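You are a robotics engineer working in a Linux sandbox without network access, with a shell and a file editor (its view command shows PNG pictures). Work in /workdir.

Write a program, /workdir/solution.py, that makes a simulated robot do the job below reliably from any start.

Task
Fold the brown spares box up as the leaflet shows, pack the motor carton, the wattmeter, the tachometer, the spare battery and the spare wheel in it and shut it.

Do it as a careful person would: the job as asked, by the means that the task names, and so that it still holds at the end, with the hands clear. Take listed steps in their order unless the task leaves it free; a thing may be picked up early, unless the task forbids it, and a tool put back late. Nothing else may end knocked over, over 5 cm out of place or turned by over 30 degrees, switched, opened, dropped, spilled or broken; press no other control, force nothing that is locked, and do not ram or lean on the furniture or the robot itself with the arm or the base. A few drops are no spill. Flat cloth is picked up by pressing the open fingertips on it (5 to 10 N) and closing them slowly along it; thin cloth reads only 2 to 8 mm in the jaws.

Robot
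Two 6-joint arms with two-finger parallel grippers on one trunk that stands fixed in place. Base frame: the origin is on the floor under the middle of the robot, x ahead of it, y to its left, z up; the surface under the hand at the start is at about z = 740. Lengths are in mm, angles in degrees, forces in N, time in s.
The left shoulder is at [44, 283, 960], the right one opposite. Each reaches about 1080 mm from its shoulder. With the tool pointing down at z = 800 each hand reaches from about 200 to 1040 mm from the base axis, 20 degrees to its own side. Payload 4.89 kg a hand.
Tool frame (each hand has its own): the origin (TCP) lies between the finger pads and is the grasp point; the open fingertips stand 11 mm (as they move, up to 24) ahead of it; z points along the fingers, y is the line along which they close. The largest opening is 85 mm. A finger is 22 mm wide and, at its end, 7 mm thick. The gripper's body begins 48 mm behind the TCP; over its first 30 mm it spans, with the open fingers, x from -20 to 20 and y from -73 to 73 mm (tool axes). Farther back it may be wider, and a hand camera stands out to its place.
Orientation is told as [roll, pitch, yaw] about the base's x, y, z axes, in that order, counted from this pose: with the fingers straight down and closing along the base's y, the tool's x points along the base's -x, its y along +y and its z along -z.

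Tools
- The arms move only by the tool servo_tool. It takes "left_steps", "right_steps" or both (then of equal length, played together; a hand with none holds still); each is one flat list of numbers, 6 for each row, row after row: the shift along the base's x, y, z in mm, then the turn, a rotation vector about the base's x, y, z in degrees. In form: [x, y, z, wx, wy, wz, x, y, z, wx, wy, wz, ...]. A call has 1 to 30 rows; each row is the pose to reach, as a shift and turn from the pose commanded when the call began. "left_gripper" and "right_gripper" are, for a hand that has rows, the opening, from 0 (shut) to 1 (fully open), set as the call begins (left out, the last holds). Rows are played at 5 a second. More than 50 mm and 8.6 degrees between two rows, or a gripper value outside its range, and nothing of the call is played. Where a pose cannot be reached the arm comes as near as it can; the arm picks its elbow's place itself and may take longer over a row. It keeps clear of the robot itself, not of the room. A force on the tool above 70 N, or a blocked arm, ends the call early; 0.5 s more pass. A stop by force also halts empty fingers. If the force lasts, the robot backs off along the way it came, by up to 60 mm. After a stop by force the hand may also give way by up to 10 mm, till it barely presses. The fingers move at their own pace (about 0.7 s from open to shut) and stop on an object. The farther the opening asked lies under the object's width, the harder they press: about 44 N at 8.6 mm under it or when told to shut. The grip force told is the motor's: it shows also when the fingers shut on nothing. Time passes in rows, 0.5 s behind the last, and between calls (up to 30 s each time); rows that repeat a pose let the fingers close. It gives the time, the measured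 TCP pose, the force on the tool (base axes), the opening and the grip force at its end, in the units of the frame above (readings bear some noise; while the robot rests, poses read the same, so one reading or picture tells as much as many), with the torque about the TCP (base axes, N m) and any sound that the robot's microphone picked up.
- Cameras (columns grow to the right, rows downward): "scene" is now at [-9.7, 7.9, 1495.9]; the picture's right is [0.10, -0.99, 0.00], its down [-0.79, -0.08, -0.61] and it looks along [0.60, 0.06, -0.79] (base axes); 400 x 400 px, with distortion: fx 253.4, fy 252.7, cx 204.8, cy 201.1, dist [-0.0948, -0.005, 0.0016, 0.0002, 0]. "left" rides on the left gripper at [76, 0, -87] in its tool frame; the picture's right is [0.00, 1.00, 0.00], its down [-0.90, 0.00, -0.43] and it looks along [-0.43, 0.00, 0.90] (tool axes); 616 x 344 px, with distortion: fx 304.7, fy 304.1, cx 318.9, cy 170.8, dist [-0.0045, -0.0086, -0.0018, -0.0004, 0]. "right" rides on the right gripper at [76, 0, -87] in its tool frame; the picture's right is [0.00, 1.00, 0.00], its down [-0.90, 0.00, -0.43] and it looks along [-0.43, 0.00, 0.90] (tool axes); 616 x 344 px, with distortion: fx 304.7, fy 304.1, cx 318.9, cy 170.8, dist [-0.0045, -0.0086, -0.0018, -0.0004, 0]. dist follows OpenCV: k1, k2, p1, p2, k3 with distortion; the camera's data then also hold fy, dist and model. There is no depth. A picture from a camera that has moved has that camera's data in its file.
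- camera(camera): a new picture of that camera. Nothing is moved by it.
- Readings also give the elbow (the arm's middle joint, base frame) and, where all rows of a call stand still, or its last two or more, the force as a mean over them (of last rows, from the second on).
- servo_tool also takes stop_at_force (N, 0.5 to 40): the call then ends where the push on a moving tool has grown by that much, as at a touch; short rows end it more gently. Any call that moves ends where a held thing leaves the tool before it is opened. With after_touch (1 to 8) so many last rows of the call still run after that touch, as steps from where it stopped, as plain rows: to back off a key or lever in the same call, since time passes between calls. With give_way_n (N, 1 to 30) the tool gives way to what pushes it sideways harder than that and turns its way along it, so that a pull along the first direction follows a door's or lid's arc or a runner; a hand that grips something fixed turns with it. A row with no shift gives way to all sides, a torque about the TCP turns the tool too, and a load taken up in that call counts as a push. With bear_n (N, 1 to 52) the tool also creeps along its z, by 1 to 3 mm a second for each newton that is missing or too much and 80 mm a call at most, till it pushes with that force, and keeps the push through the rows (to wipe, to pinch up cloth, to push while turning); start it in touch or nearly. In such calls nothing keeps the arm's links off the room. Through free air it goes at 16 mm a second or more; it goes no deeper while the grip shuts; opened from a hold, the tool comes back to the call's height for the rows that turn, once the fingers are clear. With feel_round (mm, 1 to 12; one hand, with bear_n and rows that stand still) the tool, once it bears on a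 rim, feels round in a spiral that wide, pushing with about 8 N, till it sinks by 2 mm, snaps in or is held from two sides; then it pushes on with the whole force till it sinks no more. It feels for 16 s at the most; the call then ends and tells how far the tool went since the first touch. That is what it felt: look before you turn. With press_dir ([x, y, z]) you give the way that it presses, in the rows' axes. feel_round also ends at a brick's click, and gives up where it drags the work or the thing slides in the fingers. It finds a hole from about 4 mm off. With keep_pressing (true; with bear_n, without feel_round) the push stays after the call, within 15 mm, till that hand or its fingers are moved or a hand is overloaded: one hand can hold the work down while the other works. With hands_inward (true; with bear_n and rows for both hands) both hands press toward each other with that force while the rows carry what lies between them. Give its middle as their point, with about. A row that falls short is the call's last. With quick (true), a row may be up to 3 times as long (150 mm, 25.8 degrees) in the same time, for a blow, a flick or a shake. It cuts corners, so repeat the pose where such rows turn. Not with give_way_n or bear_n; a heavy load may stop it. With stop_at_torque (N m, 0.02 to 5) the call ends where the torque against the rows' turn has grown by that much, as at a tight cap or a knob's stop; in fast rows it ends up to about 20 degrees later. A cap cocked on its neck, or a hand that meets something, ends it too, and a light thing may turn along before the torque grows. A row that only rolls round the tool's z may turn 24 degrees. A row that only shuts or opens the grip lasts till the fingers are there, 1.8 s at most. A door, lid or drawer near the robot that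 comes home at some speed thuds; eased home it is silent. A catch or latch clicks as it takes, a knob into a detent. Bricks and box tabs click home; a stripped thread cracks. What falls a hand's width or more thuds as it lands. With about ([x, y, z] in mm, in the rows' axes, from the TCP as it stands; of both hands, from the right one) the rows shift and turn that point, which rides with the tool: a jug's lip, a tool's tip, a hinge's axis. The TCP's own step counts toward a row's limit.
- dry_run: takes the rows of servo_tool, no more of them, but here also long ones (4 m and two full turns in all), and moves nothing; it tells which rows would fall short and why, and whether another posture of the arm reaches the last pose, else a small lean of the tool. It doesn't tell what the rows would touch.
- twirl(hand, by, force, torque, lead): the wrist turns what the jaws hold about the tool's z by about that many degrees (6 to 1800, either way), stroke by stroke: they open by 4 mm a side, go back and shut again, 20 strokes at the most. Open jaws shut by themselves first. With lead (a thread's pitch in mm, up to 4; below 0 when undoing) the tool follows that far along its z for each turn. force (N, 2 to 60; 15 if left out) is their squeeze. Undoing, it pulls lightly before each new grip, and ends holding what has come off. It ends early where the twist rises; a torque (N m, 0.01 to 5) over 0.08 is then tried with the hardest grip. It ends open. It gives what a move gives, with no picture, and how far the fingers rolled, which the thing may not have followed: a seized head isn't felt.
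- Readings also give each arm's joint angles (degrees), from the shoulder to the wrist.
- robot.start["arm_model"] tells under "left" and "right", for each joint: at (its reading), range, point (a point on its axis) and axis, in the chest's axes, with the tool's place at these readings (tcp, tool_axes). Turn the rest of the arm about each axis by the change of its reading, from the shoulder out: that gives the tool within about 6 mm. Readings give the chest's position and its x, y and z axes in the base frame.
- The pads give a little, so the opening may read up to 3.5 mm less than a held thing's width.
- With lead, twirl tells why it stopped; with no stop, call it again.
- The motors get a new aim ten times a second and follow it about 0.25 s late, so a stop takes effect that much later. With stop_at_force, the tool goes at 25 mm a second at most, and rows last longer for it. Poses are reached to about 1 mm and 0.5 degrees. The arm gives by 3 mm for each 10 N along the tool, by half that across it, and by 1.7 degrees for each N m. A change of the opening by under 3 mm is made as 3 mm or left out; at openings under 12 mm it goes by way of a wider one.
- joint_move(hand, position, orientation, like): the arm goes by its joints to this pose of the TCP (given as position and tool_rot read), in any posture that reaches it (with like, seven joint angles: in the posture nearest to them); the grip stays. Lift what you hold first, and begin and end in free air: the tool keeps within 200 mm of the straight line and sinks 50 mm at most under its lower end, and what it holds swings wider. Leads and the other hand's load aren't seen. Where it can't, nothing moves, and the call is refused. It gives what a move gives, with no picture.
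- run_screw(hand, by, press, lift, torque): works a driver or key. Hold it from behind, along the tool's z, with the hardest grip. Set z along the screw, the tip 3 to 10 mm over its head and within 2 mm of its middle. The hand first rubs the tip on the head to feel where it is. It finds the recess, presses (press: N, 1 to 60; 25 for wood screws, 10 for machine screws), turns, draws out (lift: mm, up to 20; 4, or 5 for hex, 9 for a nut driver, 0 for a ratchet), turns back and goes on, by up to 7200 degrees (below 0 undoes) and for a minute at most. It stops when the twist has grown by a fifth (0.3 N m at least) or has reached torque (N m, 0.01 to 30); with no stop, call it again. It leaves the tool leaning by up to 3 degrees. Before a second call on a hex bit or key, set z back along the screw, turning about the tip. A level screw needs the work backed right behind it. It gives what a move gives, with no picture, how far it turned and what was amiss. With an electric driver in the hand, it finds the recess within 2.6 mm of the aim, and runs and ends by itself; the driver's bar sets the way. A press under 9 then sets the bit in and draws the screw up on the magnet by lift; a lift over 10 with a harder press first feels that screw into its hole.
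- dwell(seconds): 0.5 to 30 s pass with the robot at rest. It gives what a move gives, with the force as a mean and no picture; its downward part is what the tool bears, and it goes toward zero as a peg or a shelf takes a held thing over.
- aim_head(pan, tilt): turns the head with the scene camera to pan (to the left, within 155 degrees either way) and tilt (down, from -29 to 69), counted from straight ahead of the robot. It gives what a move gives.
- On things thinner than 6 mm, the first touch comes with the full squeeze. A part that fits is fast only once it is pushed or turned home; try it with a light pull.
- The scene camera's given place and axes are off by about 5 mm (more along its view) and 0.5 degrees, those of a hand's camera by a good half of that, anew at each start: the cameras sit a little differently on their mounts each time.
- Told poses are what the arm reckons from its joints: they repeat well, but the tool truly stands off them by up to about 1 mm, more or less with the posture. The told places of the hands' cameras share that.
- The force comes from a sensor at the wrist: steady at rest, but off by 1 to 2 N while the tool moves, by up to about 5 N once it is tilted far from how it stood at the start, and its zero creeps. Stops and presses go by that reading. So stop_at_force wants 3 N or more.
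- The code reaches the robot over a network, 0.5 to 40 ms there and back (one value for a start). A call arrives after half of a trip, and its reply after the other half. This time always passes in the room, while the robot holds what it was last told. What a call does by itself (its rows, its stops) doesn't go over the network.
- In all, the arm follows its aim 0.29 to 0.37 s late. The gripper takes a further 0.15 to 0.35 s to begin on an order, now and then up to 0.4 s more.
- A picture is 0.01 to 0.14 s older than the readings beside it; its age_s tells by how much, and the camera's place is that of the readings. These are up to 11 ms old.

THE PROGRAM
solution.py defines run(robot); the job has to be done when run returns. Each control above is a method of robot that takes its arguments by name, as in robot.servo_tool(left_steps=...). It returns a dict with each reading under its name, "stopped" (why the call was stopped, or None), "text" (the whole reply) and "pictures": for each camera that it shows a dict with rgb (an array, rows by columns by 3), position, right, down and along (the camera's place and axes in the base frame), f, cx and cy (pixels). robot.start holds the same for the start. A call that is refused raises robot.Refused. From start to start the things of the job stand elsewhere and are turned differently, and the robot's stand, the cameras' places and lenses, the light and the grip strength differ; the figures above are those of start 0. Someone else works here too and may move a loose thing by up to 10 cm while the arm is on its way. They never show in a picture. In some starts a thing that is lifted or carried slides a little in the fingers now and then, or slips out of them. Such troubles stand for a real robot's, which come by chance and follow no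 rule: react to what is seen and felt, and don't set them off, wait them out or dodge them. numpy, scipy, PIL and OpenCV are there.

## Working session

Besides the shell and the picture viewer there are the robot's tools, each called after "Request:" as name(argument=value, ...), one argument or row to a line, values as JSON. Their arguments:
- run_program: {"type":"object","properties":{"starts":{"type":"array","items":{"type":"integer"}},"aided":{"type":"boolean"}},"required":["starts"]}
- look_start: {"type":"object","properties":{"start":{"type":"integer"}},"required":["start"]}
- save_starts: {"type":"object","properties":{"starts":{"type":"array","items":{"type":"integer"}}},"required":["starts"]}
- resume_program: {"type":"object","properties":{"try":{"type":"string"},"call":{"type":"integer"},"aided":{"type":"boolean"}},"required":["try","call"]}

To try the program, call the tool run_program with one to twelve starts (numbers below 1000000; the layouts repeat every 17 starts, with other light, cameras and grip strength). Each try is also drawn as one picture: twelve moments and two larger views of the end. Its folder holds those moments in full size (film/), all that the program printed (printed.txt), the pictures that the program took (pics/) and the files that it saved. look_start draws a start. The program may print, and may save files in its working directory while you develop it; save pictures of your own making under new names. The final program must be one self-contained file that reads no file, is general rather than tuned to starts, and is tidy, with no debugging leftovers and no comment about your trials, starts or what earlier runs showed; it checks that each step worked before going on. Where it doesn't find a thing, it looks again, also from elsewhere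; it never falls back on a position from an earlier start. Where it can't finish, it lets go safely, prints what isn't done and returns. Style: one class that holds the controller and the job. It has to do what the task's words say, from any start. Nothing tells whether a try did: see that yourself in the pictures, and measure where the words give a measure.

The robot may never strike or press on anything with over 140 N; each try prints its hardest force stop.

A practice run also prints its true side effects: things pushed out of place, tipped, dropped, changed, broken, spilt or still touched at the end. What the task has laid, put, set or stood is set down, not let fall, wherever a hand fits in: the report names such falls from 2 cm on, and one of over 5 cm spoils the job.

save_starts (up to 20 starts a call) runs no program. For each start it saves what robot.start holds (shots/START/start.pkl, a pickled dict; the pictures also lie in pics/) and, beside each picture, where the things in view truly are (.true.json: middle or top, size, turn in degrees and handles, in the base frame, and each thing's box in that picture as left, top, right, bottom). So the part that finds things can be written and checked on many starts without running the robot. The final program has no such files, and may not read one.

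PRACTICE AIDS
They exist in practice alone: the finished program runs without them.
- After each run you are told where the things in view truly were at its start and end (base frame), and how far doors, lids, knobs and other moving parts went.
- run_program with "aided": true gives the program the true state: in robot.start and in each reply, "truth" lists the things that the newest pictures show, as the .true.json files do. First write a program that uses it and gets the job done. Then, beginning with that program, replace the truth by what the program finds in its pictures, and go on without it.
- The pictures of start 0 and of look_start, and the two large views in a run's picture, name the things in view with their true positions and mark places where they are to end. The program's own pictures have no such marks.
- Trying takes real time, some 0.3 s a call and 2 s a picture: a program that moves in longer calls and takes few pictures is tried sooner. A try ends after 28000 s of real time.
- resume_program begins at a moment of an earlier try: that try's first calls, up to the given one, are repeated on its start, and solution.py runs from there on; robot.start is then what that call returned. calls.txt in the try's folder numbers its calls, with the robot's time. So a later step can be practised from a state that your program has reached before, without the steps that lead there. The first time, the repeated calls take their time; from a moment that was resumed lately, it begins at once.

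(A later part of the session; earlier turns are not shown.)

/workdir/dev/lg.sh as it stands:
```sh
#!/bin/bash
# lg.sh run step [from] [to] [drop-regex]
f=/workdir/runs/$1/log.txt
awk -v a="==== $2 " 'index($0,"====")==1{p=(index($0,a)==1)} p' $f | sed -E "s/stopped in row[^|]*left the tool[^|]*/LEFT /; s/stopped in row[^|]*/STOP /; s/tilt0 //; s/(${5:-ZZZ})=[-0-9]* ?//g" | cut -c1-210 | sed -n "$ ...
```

Request:
run_program(
  starts=[169,186,149],
  aided=true,
)

```text
start 169: the program ran to its end; ended at 236 s after 109 calls; force stops 0; side effects: none; picture: runs/058_start169/film.png
truly, at the start (base frame, mm): brown spares box middle [470.0, -579.0, 756.0], turned 135.0 degrees; motor carton middle [783.0, -392.0, 766.0], turned -135.0 degrees; brown spares box inside top [468.0, -580.0, 758.0], turned 135.0 degrees; wattmeter middle [719.0, -329.0, 765.0], turned -135.0 degrees; tachometer middle [655.0, -265.0, 765.0], turned -135.0 degrees; spare battery middle [721.0, -535.0, 766.0], turned 131.0 degrees; spare wheel middle [593.0, -342.0, 763.0], turned -135.0 degrees; brown spares box right side middle [386.0, -495.0, 756.0], turned to 0.0 degrees (shut 90.0, open 0.0); brown spares box right back ear middle [300.0, -582.0, 756.0], turned to 0.0 degrees (shut 90.0, open 0.0); packing board middle [437.0, -605.0, 747.0], turned -135.0 degrees; brown spares box back wall middle [383.0, -666.0, 756.0], turned to -0.0 degrees (shut 90.0, open 0.0); brown spares box right front ear middle [473.0, -409.0, 756.0], turned to -0.0 degrees (shut 90.0, open 0.0); brown spares box right lid wing middle [220.0, -676.0, 756.0], turned to 0.0 degrees (shut 90.0, open 0.0); brown spares box front wall middle [557.0, -492.0, 756.0], turned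 to -0.0 degrees (shut 90.0, open 0.0); brown spares box lid middle [299.0, -750.0, 756.0], turned to 0.0 degrees (shut 90.0, open 0.0); brown spares box wall top middle [578.0, -470.0, 756.0], turned to -0.0 degrees (shut 90.0, open 0.0)
truly, at the end (base frame, mm): brown spares box middle [483.0, -396.0, 756.0], turned 162.0 degrees; motor carton middle [783.0, -392.0, 766.0], turned -135.0 degrees; brown spares box inside top [483.0, -397.0, 758.0], turned 162.0 degrees; wattmeter middle [719.0, -329.0, 765.0], turned -135.0 degrees; tachometer middle [153.0, -891.0, 765.0], turned -135.0 degrees; spare battery middle [721.0, -535.0, 766.0], turned 131.0 degrees; spare wheel middle [231.0, -969.0, 763.0], turned -164.0 degrees; brown spares box right side middle [371.0, -360.0, 757.0], turned to 0.1 degrees (shut 90.0, open 0.0); brown spares box right back ear middle [333.0, -476.0, 757.0], turned to 0.2 degrees (shut 90.0, open 0.0); brown spares box right front ear middle [408.0, -243.0, 757.0], turned to 0.2 degrees (shut 90.0, open 0.0); brown spares box back wall middle [446.0, -513.0, 756.0], turned to -0.0 degrees (shut 90.0, open 0.0); brown spares box front wall middle [521.0, -278.0, 757.0], turned to 0.1 degrees (shut 90.0, open 0.0); brown spares box right lid wing middle [306.0, -596.0, 757.0], turned to 0.0 degrees (shut 90.0, open 0.0); brown spares box wall top middle [530.0, -250.0, 757.0], turned to 0.0 degrees (shut 90.0, open 0.0); brown spares box left side middle [573.0, -424.0, 783.0], turned to 84.6 degrees (shut 90.0, open 0.0); brown spares box inner wall middle [539.0, -222.0, 757.0], turned to 0.0 degrees (shut 90.0, open 0.0)
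truly, parts that move: brown spares box right side turns from 90 (shut) to 0 (open) degrees: 0 at the start, 0 to 0.1 on the way, 0.1 at the end; brown spares box right back ear turns from 90 (shut) to 0 (open) degrees: 0 at the start, 0 to 0.2 on the way, 0.2 at the end; brown spares box back wall turns from 90 (shut) to 0 (open) degrees: -0 at the start, -0.2 to -0 on the way, -0 at the end; brown spares box right front ear turns from 90 (shut) to 0 (open) degrees: -0 at the start, -0 to 0.2 on the way, 0.2 at the end; brown spares box right lid wing turns from 90 (shut) to 0 (open) degrees: 0 at the start, 0 to 0 on the way, 0 at the end; brown spares box front wall turns from 90 (shut) to 0 (open) degrees: -0 at the start, -0 to 0.1 on the way, 0.1 at the end; brown spares box lid turns from 90 (shut) to 0 (open) degrees: 0 at the start, 0 to 0 on the way, 0 at the end; brown spares box wall top turns from 90 (shut) to 0 (open) degrees: -0 at the start, -0 to -0 on the way, 0 at the end
Trying to fold the second side: the right hand could not get to its goal.
Trying to fold the second side: the right hand could not get to its goal.
Trying to fold the second side: the right hand could not get to its goal.
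Trying to fold the second side: the right hand could not get to its goal.
Trying to fold the second side: the right hand could not get to its goal.
Not done: fold the second side, make way for the walls, learn the left camera, fold the near front ear, fold the far front ear, fold the near back ear, fold the far back ear, fold and lock the front wall, make way for the lid, fold the back wall, lay the lid back, fold the near wing, fold the far wing, fold the flap, stand the lid up, pack the motor carton, pack the wattmeter, pack the tachometer, spread the meters, pack the spare battery, pack the spare wheel, check the packing, shut the lid.
t=236

start 186: the program ran to its end; ended at 232 s after 109 calls; force stops 0; side effects: none; picture: runs/058_start186/film.png
truly, at the start (base frame, mm): brown spares box middle [470.0, -579.0, 756.0], turned 135.0 degrees; motor carton middle [783.0, -392.0, 766.0], turned -135.0 degrees; brown spares box inside top [468.0, -580.0, 758.0], turned 135.0 degrees; wattmeter middle [719.0, -329.0, 765.0], turned -135.0 degrees; tachometer middle [655.0, -265.0, 765.0], turned -135.0 degrees; spare battery middle [721.0, -535.0, 766.0], turned 131.0 degrees; spare wheel middle [593.0, -342.0, 763.0], turned -135.0 degrees; packing board middle [437.0, -605.0, 747.0], turned -135.0 degrees; brown spares box left side middle [553.0, -662.0, 756.0], turned to 0.0 degrees (shut 90.0, open 0.0); brown spares box back wall middle [383.0, -666.0, 756.0], turned to -0.0 degrees (shut 90.0, open 0.0); brown spares box left back ear middle [467.0, -749.0, 756.0], turned to 0.0 degrees (shut 90.0, open 0.0); brown spares box right side middle [386.0, -495.0, 756.0], turned to 0.0 degrees (shut 90.0, open 0.0); brown spares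 box front wall middle [557.0, -492.0, 756.0], turned to -0.0 degrees (shut 90.0, open 0.0); brown spares box left front ear middle [640.0, -575.0, 756.0], turned to -0.0 degrees (shut 90.0, open 0.0); brown spares box wall top middle [578.0, -470.0, 756.0], turned to -0.0 degrees (shut 90.0, open 0.0); spares box leaflet middle [654.0, -836.0, 873.0], turned -142.0 degrees
truly, at the end (base frame, mm): brown spares box middle [484.0, -393.0, 756.0], turned 162.0 degrees; motor carton middle [783.0, -392.0, 766.0], turned -135.0 degrees; brown spares box inside top [483.0, -395.0, 758.0], turned 162.0 degrees; wattmeter middle [719.0, -329.0, 765.0], turned -135.0 degrees; tachometer middle [153.0, -888.0, 765.0], turned -135.0 degrees; spare battery middle [721.0, -535.0, 766.0], turned 131.0 degrees; spare wheel middle [231.0, -967.0, 763.0], turned -165.0 degrees; brown spares box right side middle [372.0, -356.0, 757.0], turned to 0.1 degrees (shut 90.0, open 0.0); brown spares box right back ear middle [334.0, -473.0, 757.0], turned to 0.3 degrees (shut 90.0, open 0.0); brown spares box right front ear middle [410.0, -240.0, 757.0], turned to 0.2 degrees (shut 90.0, open 0.0); brown spares box back wall middle [445.0, -510.0, 756.0], turned to -0.0 degrees (shut 90.0, open 0.0); brown spares box front wall middle [522.0, -276.0, 757.0], turned to 0.1 degrees (shut 90.0, open 0.0); brown spares box right lid wing middle [305.0, -592.0, 757.0], turned to 0.0 degrees (shut 90.0, open 0.0); brown spares box wall top middle [532.0, -248.0, 757.0], turned to -0.0 degrees (shut 90.0, open 0.0); brown spares box left side middle [573.0, -423.0, 783.0], turned to 84.5 degrees (shut 90.0, open 0.0); brown spares box inner wall middle [541.0, -220.0, 757.0], turned to -0.0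 degrees (shut 90.0, open 0.0)
truly, parts that move: brown spares box left side turns from 90 (shut) to 0 (open) degrees: 0 at the start, 0 to 145.9 on the way, 84.5 at the end; brown spares box back wall turns from 90 (shut) to 0 (open) degrees: -0 at the start, -0 to 0.3 on the way, -0 at the end; brown spares box left back ear turns from 90 (shut) to 0 (open) degrees: 0 at the start, -26.5 to 0 on the way, -10.6 at the end; brown spares box right side turns from 90 (shut) to 0 (open) degrees: 0 at the start, 0 to 0.1 on the way, 0.1 at the end; brown spares box front wall turns from 90 (shut) to 0 (open) degrees: -0 at the start, -0 to 0.1 on the way, 0.1 at the end; brown spares box left front ear turns from 90 (shut) to 0 (open) degrees: -0 at the start, -10.7 to -0 on the way, -10.7 at the end; brown spares box wall top turns from 90 (shut) to 0 (open) degrees: -0 at the start, -0 to -0 on the way, -0 at the end; brown spares box lid turns from 90 (shut) to 0 (open) degrees: 0 at the start, 0 to 0 on the way, 0 at the end
Trying to fold the second side: the right hand could not get to its goal.
Trying to fold the second side: the right hand could not get to its goal.
Trying to fold the second side: the right hand could not get to its goal.
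Trying to fold the second side: the right hand could not get to its goal.
Trying to fold the second side: the right hand could not get to its goal.
Not done: fold the second side, make way for the walls, learn the left camera, fold the near front ear, fold the far front ear, fold the near back ear, fold the far back ear, fold and lock the front wall, make way for the lid, fold the back wall, lay the lid back, fold the near wing, fold the far wing, fold the flap, stand the lid up, pack the motor carton, pack the wattmeter, pack the tachometer, spread the meters, pack the spare battery, pack the spare wheel, check the packing, shut the lid.
t=232

start 149: the program ran to its end; ended at 908 s after 407 calls; force stops 0; side effects: none; picture: runs/058_start149/film.png
truly, at the start (base frame, mm): brown spares box middle [784.0, -20.0, 756.0], turned -179.0 degrees; motor carton middle [866.0, 336.0, 766.0], turned -89.0 degrees; brown spares box inside top [784.0, -21.0, 758.0], turned -179.0 degrees; wattmeter middle [776.0, 334.0, 765.0], turned -89.0 degrees; tachometer middle [686.0, 332.0, 765.0], turned -89.0 degrees; spare battery middle [930.0, 244.0, 766.0], turned -76.0 degrees; spare wheel middle [698.0, 234.0, 763.0], turned -89.0 degrees; brown spares box right back ear middle [669.0, -145.0, 756.0], turned to 0.0 degrees (shut 90.0, open 0.0); brown spares box right side middle [666.0, -22.0, 756.0], turned to 0.0 degrees (shut 90.0, open 0.0); brown spares box right lid wing middle [682.0, -267.0, 756.0], turned to 0.0 degrees (shut 90.0, open 0.0); brown spares box right front ear middle [663.0, 100.0, 756.0], turned to -0.0 degrees (shut 90.0, open 0.0); brown spares box back wall middle [787.0, -143.0, 756.0], turned to -0.0 degrees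 (shut 90.0, open 0.0); packing board middle [780.0, -61.0, 747.0], turned -89.0 degrees; brown spares box lid middle [789.0, -261.0, 756.0], turned to 0.0 degrees (shut 90.0, open 0.0); brown spares box front wall middle [781.0, 104.0, 756.0], turned to -0.0 degrees (shut 90.0, open 0.0)
truly, at the end (base frame, mm): brown spares box middle [734.0, -2.0, 756.0], turned -179.0 degrees; motor carton middle [690.0, 25.0, 769.0], turned -178.0 degrees; brown spares box inside top [735.0, -4.0, 758.0], turned -179.0 degrees; wattmeter middle [791.0, -50.0, 768.0], turned -88.0 degrees; tachometer middle [679.0, -52.0, 768.0], turned -90.0 degrees; spare battery middle [735.0, -47.0, 769.0], turned -89.0 degrees; spare wheel middle [763.0, 42.0, 766.0], turned -119.0 degrees; brown spares box wall top middle [732.0, 91.0, 810.0], turned to 81.6 degrees (shut 90.0, open 0.0); brown spares box lid middle [735.0, -9.0, 807.0], turned to 93.5 degrees (shut 90.0, open 0.0); brown spares box front wall middle [732.0, 94.0, 783.0], turned to 89.5 degrees (shut 90.0, open 0.0); brown spares box inner wall middle [733.0, 87.0, 784.0], turned to 97.5 degrees (shut 90.0, open 0.0); brown spares box lid flap middle [733.0, 83.0, 783.0], turned to 86.3 degrees (shut 90.0, open 0.0); brown spares box left lid wing middle [820.0, -4.0, 787.0], turned to 94.1 degrees (shut 90.0, open 0.0); brown spares box right lid wing middle [648.0, -8.0, 786.0], turned to 91.7 degrees (shut 90.0, open 0.0); brown spares box left side middle [826.0, 0.0, 783.0], turned to 89.5 degrees (shut 90.0, open 0.0); brown spares box right side middle [643.0, -4.0, 783.0], turned to 89.7 degrees (shut 90.0, open 0.0)
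truly, parts that move: brown spares box right back ear turns from 90 (shut) to 0 (open) degrees: 0 at the start, -27.9 to 149.9 on the way, 85.7 at the end; brown spares box right side turns from 90 (shut) to 0 (open) degrees: 0 at the start, 0 to 146.8 on the way, 89.7 at the end; brown spares box right lid wing turns from 90 (shut) to 0 (open) degrees: 0 at the start, 0 to 157.2 on the way, 91.7 at the end; brown spares box right front ear turns from 90 (shut) to 0 (open) degrees: -0 at the start, -27.9 to 150.8 on the way, 89.6 at the end; brown spares box back wall turns from 90 (shut) to 0 (open) degrees: -0 at the start, -0.1 to 90.5 on the way, 36.6 at the end; brown spares box lid turns from 90 (shut) to 0 (open) degrees: 0 at the start, -0.1 to 93.5 on the way, 93.5 at the end; brown spares box front wall turns from 90 (shut) to 0 (open) degrees: -0 at the start, -0 to 93.6 on the way, 89.5 at the end; brown spares box left back ear turns from 90 (shut) to 0 (open) degrees: 0 at the start, -27.9 to 147.3 on the way, 84.4 at the end
The box is folded, packed and shut.
t=908
```

```bash
cd /workdir && ls sol runs | tail -40 && dev/lg.sh 058_start169 4 1 30
```

```text
050_start8
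051_start16
052_start1
053_start1
054_start102
054_start105
054_start107
054_start109
054_start115
054_start118
055_start120
055_start121
055_start123
055_start124
055_start125
055_start130
056_start136
056_start139
056_start144
056_start148
056_start150
056_start152
057_start1
058_start149
058_start169
058_start186

sol:
a_head.py
core.py
core_039.py
core_045.py
core_047.py
core_047pre.py
core_049.py
core_054.py
core_055.py
core_056.py
core_058.py
core_farfirst.py
==== 4 fold the second side (call 84)
    PIN left [35. 65.  6.] [  0. -25.  -0.] strain -75
 85 190.1 picture_from   R tip[-60.  -90.2 219.6] F[ 0.3 -0.2 -0.6] o85.1 | err[0.4 0.7 0. ] LBE=-11 LS=85
 86 PIC right
    FIT [ 483.  -396.2  -17.8] (142, 0) FFE=-11 FBE=-13 FS=85 | err[ 0.  -0.2  0.2] LBE=-11 LS=85
    PIN left [35. 65.  6.] [  0. -25.  -0.] strain -76
 87 193.1 hold_for       R tip[-164.   -25.3   25.5] F[ 0.2 -0.9  0.2] o60.3 right hand out of reach, approached as far as the arm can: row 8 (row 8: the arm would meet the robot's body;  | err[ 0.  -0.2  0.2] 
!!!! RuntimeError('the right hand could not get to its goal')
 88 194.6 lift_clear     R tip[-164.1  -25.2  109.7] F[ 0.6 -0.2 -0.7] o60.3 | err[ 0.  -0.2  0.2] LS=85
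    PIN left [35. 65.  6.] [  0. -25.  -0.] strain -76
 89 197.5 picture_from   R tip[-60.  -89.9 220. ] F[ 0.3 -0.3 -0.1] o85.1 | err[ 0.  -0.2  0.2] LBE=-11 LS=85
 90 PIC right
    FIT [ 483.2 -396.   -17.8] (148, 0) FFE=-11 FBE=-14 FS=86 | err[0.2 0.  0.2] LBE=-11 LS=85
    PIN left [35. 65.  6.] [  0. -25.  -0.] strain -76
 91 200.5 hold_for       R tip[-163.7  -25.5   23.9] F[ 0.4 -0.7 -0.2] o60.3 right hand out of reach, approached as far as the arm can: row 8 (row 8: the arm would meet the robot's body;  | err[0.2 0.  0.2] LS=
!!!! RuntimeError('the right hand could not get to its goal')
 92 202.0 lift_clear     R tip[-163.8  -26.3  110. ] F[0.5 0.2 0. ] o60.3 | err[0.2 0.  0.2] LS=85
 93 204.8 picture_from   R tip[-59.8 -89.2 219.8] F[ 0.3 -0.3 -0.4] o85.1 | err[0.2 0.  0.2] LBE=-11 LS=85
 94 PIC right
    FIT [ 483.2 -395.7  -17.8] (147, 0) FFE=-11 FBE=-14 FS=86 | err[0.2 0.3 0.2] LBE=-11 LS=85
    PIN left [35. 65.  6.] [  0. -25.  -0.] strain -76
    PLACE [ 483.2 -395.7  -17.8] by [0. 0.] on board [-114.2  182. ] 27 []
    PIN left [35. 65.  6.] [  0. -25.  -0.] strain -76
 95 209.0 picture_from   R tip[-59.8 -90.4 220. ] F[ 0.2 -0.4 -0.5] o85.1 | err[0.2 0.3 0.2] LBE=-11 LS=85
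 96 PIC right
    FIT [ 483.4 -396.2  -17.8] (145, 0) FFE=-11 FBE=-14 FS=86 | err[ 0.4 -0.2  0.2] LBE=-11 LS=85
    PIN left [35. 65.  6.] [  0. -25.  -0.] strain -75
 97 211.9 hold_for       R tip[-164.   -24.9   22.4] F[ 0.2 -0.5  0.2] o60.3 right hand out of reach, approached as far as the arm can: row 8 (row 8: the arm would meet the robot's body;  | err[ 0.4 -0.2  0.2] 
!!!! RuntimeError('the right hand could not get to its goal')
 98 213.3 lift_clear     R tip[-163.4  -25.8  110. ] F[-0.2 -0.2 -0.5] o60.3 | err[ 0.4 -0.2  0.2] LS=85
```

```bash
cd /workdir && diff sol/core_056.py sol/core_058.py
```

```text
62a63,75
> # name: (v where its edge is taken, its length, side of the hand's camera, angle it is folded to, angle it rests at,
> #        best spot for holding the card down, region for that, force for that)
> FOLDS = {
>     "near side": (-25, 54, 1, 152, 85, (35, 65), ((0, 70), (20, 85)), 28),
>     "far side": (-25, 54, -1, 152, 85, (-30, 65), ((-70, 0), (20, 85)), 28),
>     "near wing": (-268, 45, 1, 163, 94, (10, -195), ((-15, 45), (-215, -180)), 33),
>     "far wing": (-268, 45, -1, 163, 94, (-10, -195), ((-55, 15), (-215, -180)), 33),
>     # left short of square, so that it bears on the front wall and keeps the lid shut
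>     "flap": (0, 45, 1, 117, 68, (0, -235), ((-45, 45), (-245, -205)), 33),
> }
> SIDES = {"near side": -1, "far side": 1}
> LID_PANELS = "near wing", "far wing", "flap"
> BASE_HOLD = (0, -25), ((-30, 60), (-40, 30))        # best spot and region for holding the base while the lid is worked
153a167
>         self.flat_sides = list(SIDES)
209c223
<     def box_balls(self, **changes):
---
>     def box_balls(self, changes=()):
211d224
<         angles = dict(self.angles, **{name.replace("_", " "): a for name, a in changes.items()})
213c226
<         for name, (R, t) in self.panel_frames(angles).items():
---
>         for name, (R, t) in self.panel_frames({**self.angles, **dict(changes)}).items():
455c468,472
<         self.travel(hand, (vec(*tip), tool(*angles)), None if self.carrying and hand == self.scout else FULL)
---
>         """A picture from this pose, or from the nearest one that the hand reaches."""
>         way = unit((self.to_box(self.shoulder[hand]) - tip) * vec(1, 1, 0))
>         poses = [(tip + way * by, tool(*angles)) for by in sorted(range(-90, 91, 10), key=abs)]
>         pose = poses[np.argmin(np.maximum(self.strains(hand, poses), 0))]
>         self.travel(hand, pose, None if self.carrying and hand == self.scout else FULL)
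879,884c896,904
<     def hold_for(self, worker, work, opening, spot, region, force, sweep=(), lean=20):
<         """Brings the worker to the first of its poses and the other hand down on the card."""
<         box = np.concatenate([self.box_balls()] + [self.box_balls(**state) for state in sweep])
<         pose = self.plan_pin(OTHER[worker], spot, region, self.hand_balls(worker, work, opening), box, lean)
<         self.travel(worker, work[0], opening)
<         self.pin(OTHER[worker], pose, force)
---
>     def plan_hold(self, worker, work, opening, spot, region, sweep=(), lean=20):
>         """The pose in which the other hand holds the card down, while the panels sweep through these angles."""
>         box = np.concatenate([self.box_balls()] + [self.box_balls(state) for state in sweep])
>         return self.plan_pin(OTHER[worker], vec(*spot, CARD), region, self.hand_balls(worker, work, opening), box, lean)
> 
>     def hold_for(self, worker, start, opening, hold, force):
>         """Brings the worker to its start and the other hand down on the card."""
>         self.travel(worker, start, opening)
>         self.pin(OTHER[worker], hold, force)
887,888c907,909
<     def fold_panel(self, name, along, length, camera, most, rest, spot, region, force, tries):
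<         """Stands up a side, a wing or the flap. It is folded too far and held, as it springs back."""
---
>     def plan_fold(self, name):
>         """The right hand's poses for folding a side, a wing or the flap, and the left hand's hold."""
>         along, length, camera, most, _, spot, region, _ = FOLDS[name]
890,893c911,912
<         crease = crease + along * V
<         self.survey("right")
<         arc = self.overfold_poses(crease, out, length, camera, np.linspace(55, most, 12))
<         work = [self.over_edge(crease, out, length, camera)] + arc[::2] + arc[-1:]
---
>         edge = crease + along * V, out, length, camera
>         work = [self.over_edge(*edge)] + self.overfold_poses(*edge, np.linspace(55, most, 12))
895,898c914,924
<         self.hold_for("right", work, 60, spot, region, force, sweep, lean=25 if "side" in name else 20)
<         self.lift_edge("right", crease, out, length, camera, 45, 11 + 1.5 * tries)
<         self.move("right", arc, hold=25)
<         self.move("right", self.overfold_poses(crease, out, length, camera, np.linspace(most, 50, 6)[1:]))
---
>         return edge, work, self.plan_hold("right", work, 60, spot, region, sweep, 25 if name in SIDES else 20)
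> 
>     def fold_panel(self, name, tries):
>         """Stands up a side, a wing or the flap. It is folded too far and held, as it springs back."""
>         *_, most, rest, _, _, force = FOLDS[name]
>         self.survey("right")
>         edge, work, hold = self.plan_fold(name)
>         self.hold_for("right", work[0], 60, hold, force)
>         self.lift_edge("right", *edge, 45, 11 + 1.5 * tries)
>         self.move("right", work[1:], hold=25)
>         self.move("right", self.overfold_poses(*edge, np.linspace(most, 50, 6)[1:]))
900c926
<         self.shift("right", 8 * out)
---
>         self.shift("right", 8 * edge[1])
905c931
<         self.check_folded("right", {name: rest}, -60 if "side" in name else -290)
---
>         self.check_folded("right", {name: rest}, -60 if name in SIDES else -290)
907,911c933,945
<     def fold_side(self, name, tries):
<         near = name == "near side"
<         spot = vec(35 if near else -30, 65, CARD)
<         region = ((0, 70) if near else (-70, 0), (20, 85))
<         self.fold_panel(name, -25, 54, 1 if near else -1, 152, 85, spot, region, 28, tries)
---
>     def side_trouble(self, name):
>         """Above 0 if this side is hard to fold where the box lies."""
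>         try:
>             _, work, _ = self.plan_fold(name)
>         except RuntimeError:
>             return np.inf
>         hindered = not self.can_take("right", work[0]) or self.in_the_way(self.place, [(185, -90, 40)])
>         return max(self.strain("right", work) + 20, 0) + 30 * bool(hindered)
> 
>     def fold_side(self, tries):
>         name = min(self.flat_sides, key=self.side_trouble)
>         self.fold_panel(name, tries)
>         self.flat_sides.remove(name)
928,929c962,964
<         spot = vec(0, -65 if hand == "left" else 30, CARD)
<         self.hold_for(hand, work + [(tip + 65 * Z, R) for tip, R in work], 0, spot, ((-50, 60), (-70, 70)), 20)
---
>         work += [(tip + 65 * Z, R) for tip, R in work]
>         hold = self.plan_hold(hand, work, 0, (0, -65 if hand == "left" else 30), ((-50, 60), (-70, 70)))
>         self.hold_for(hand, work[0], 0, hold, 20)
977c1012,1013
<         self.hold_for(hand, work + pressing, 54, vec(0, -50, CARD), ((-40, 70), (-80, -20)), 25)
---
>         hold = self.plan_hold(hand, work + pressing, 54, (0, -50), ((-40, 70), (-80, -20)))
>         self.hold_for(hand, work[0], 54, hold, 25)
1035c1071
<     def raise_lid(self, length, most, seconds, gap, spot, region, tries):
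---
>     def raise_lid(self, length, most, seconds, gap, tries):
1045c1081,1082
<         self.hold_for("right", work, 60, spot, region, 25, [{"back_wall": a} for a in (60, 80, most + 3)])
---
>         hold = self.plan_hold("right", work, 60, *BASE_HOLD, [{"back wall": a} for a in (60, 80, most + 3)])
>         self.hold_for("right", work[0], 60, hold, 25)
1060c1097
<         self.raise_lid(281.5, 100, 1, 7, vec(0, -25, CARD), ((-30, 60), (-40, 30)), tries)
---
>         self.raise_lid(281.5, 100, 1, 7, tries)
1069,1070c1106
<         work = self.hand_balls("right", arc, 0)
<         pose = self.plan_pin("left", vec(0, -25, CARD), ((-30, 60), (-40, 30)), work, self.box_balls())
---
>         hold = self.plan_hold("right", arc, 0, *BASE_HOLD)
1072c1108
<         self.pin("left", pose, 20)
---
>         self.pin("left", hold, 20)
1079,1088d1114
<     def fold_wing(self, name, tries):
<         near = name == "near wing"
<         spot = vec(10 if near else -10, -195, CARD)
<         region = ((-15, 45) if near else (-55, 15), (-215, -180))
<         self.fold_panel(name, -268, 45, 1 if near else -1, 163, 94, spot, region, 33, tries)
< 
<     def fold_flap(self, tries):
<         """The flap is left short of square, so that it bears on the front wall and keeps the lid shut."""
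<         self.fold_panel("flap", 0, 45, 1, 117, 68, vec(0, -235, CARD), ((-45, 45), (-245, -205)), 33, tries)
< 
1090c1116
<         self.raise_lid(237, 96, 4, 28, vec(0, -25, CARD), ((-30, 60), (-40, 30)), tries)
---
>         self.raise_lid(237, 96, 4, 28, tries)
1113a1140,1146
>     def trouble_with(self, hand, poses, place):
>         """How hard it would be for a hand to take these poses with the box at this place."""
>         tips, axes = map(np.array, zip(*poses))
>         poses = list(zip(self.to_box(self.to_world(tips, place)), turn(Z * (place[2] - self.place[2])) @ axes))
>         strains, room = self.strains(hand, poses), self.room_gap(self.hand_balls(hand, poses, 60))
>         return (np.maximum(strains + 25, 0) ** 2).sum() + 1000 * (max(strains.max() - 4, 0) + max(4 - room, 0))
> 
1115,1121c1148,1149
<         """How hard it would be for each hand to take its poses with the box at this place."""
<         cost, spin = 0, turn(Z * (place[2] - self.place[2]))
<         for hand, poses in needs.items():
<             tips, axes = map(np.array, zip(*poses))
<             poses = list(zip(self.to_box(self.to_world(tips, place)), spin @ axes))
<             strains, room = self.strains(hand, poses), self.room_gap(self.hand_balls(hand, poses, 60))
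<             cost += (np.maximum(strains + 25, 0) ** 2).sum() + 1000 * (max(strains.max() - 4, 0) + max(4 - room, 0))
---
>         """What speaks against this place for the box: the hands' reach, an overhang, and a long way there."""
>         cost = sum(self.trouble_with(hand, poses, place) for hand, poses in needs.items())
1129c1157,1169
<     def best_place(self, needs, zones):
---
>     def hindrance_at(self, place, zones, folds):
>         """The cost of the spares that would be in the way there, and of folds for which the card could not be held."""
>         cost, here = 3000 * len(self.in_the_way(place, zones)), self.place
>         self.place = place
>         try:
>             for name in folds:
>                 self.plan_fold(name)
>         except RuntimeError:
>             cost += 20000
>         self.place = here
>         return cost
> 
>     def best_place(self, needs, zones, folds):
1134,1135d1173
<         best = self.place
<         least = self.trouble_at(best, needs) + 3000 * len(self.in_the_way(best, zones)) - 300
1136a1175,1176
>         best = self.place
>         least = self.trouble_at(best, needs) + self.hindrance_at(best, zones, folds) - 300
1138,1139c1178,1179
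<             if cost < least:
<                 cost += 3000 * len(self.in_the_way(place, zones))
---
>             if cost + 3000 * len(self.in_the_way(place, zones)) < least:
>                 cost += self.hindrance_at(place, zones, folds)
1144c1184
<     def make_way(self, needs, zones):
---
>     def make_way(self, needs, zones, folds):
1146c1186
<         self.station = needs, zones
---
>         self.station = needs, zones, folds
1150c1190
<         place = self.best_place(needs, zones)
---
>         place = self.best_place(needs, zones, folds)
1180c1220
<         """Takes the box by its near side and slides it over the board."""
---
>         """Takes the box by a side that stands and slides it over the board."""
1183c1223,1227
<         self.travel("right", (vec(-93, -25, 80), R), 50)
---
>         grips = [vec(91.5 * su, -25, 24) for name, su in SIDES.items() if name not in self.flat_sides]
>         grip = min(grips, key=lambda tip: self.trouble_with("right", [(tip, R), (tip + 70 * Z, R)], self.place)
>                    + self.trouble_with("right", [(tip, R), (tip + 70 * Z, R)], place))
>         astride = grip + 1.5 * np.sign(grip[0]) * U
>         self.travel("right", (astride + 56 * Z, R), 50)
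1185c1229
<         if self.move("right", [(vec(-93, -25, 24), R)], step=8, stop_at_force=8):
---
>         if self.move("right", [(astride, R)], step=8, stop_at_force=8):
1187c1231
<         self.move("right", [(vec(-91.5, -25, 24), R)], 0, hold=4)
---
>         self.move("right", [(grip, R)], 0, hold=4)
1192,1193c1236,1237
<         self.make_room("right", [(vec(-91.5, -25, z), R) for z in (24, 100)], 40)
<         self.move("right", [(vec(-91.5, -25, 24), R)], step=15, spin=2, hold=1)
---
>         self.make_room("right", [(grip, R), (grip + 76 * Z, R)], 40)
>         self.move("right", [(grip, R)], step=15, spin=2, hold=1)
1201,1205c1245,1247
<     def make_way_for_far_side(self, tries):
<         """The far side is folded where the box lies if it can be, as the box may overhang the board afterwards."""
<         pose = vec(165, -25, 5), DOWN
<         if (self.strain("right", [pose]) > -20 or not self.can_take("right", pose)
<                 or self.in_the_way(self.place, [(185, -90, 40)])):
---
>     def make_way_for_side(self, tries):
>         """The second side is folded where the box lies if it can be, as the box may overhang the board afterwards."""
>         if self.side_trouble(self.flat_sides[0]) > 0:
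1215c1257,1259
<         self.make_way(needs, [(150, -380, 160), (96, 0, 216), (45, 0, 250), (165, 0, 160)])
---
>         if "near side" in self.flat_sides:
>             needs["right"].append((vec(-165, -25, 5), DOWN))
>         self.make_way(needs, [(150, -380, 160), (96, 0, 216), (45, 0, 250), (165, 0, 160)], self.flat_sides)
1223c1267
<         self.make_way(needs, [(100, -380, 106), (140, -330, -150), (170, -420, -150)])
---
>         self.make_way(needs, [(100, -380, 106), (140, -330, -150), (170, -420, -150)], LID_PANELS)
1491,1493c1535,1537
<             ("fold the near side", self.fold_side, "near side"),
<             ("make way for the far side", self.make_way_for_far_side),
<             ("fold the far side", self.fold_side, "far side"),
---
>             ("fold the first side", self.fold_side),
>             ("make way for the second side", self.make_way_for_side),
>             ("fold the second side", self.fold_side),
1501,1503c1545
<             ("fold the near wing", self.fold_wing, "near wing"),
<             ("fold the far wing", self.fold_wing, "far wing"),
<             ("fold the flap", self.fold_flap),
---
>             *[(f"fold the {name}", self.fold_panel, name) for name in LID_PANELS],
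```

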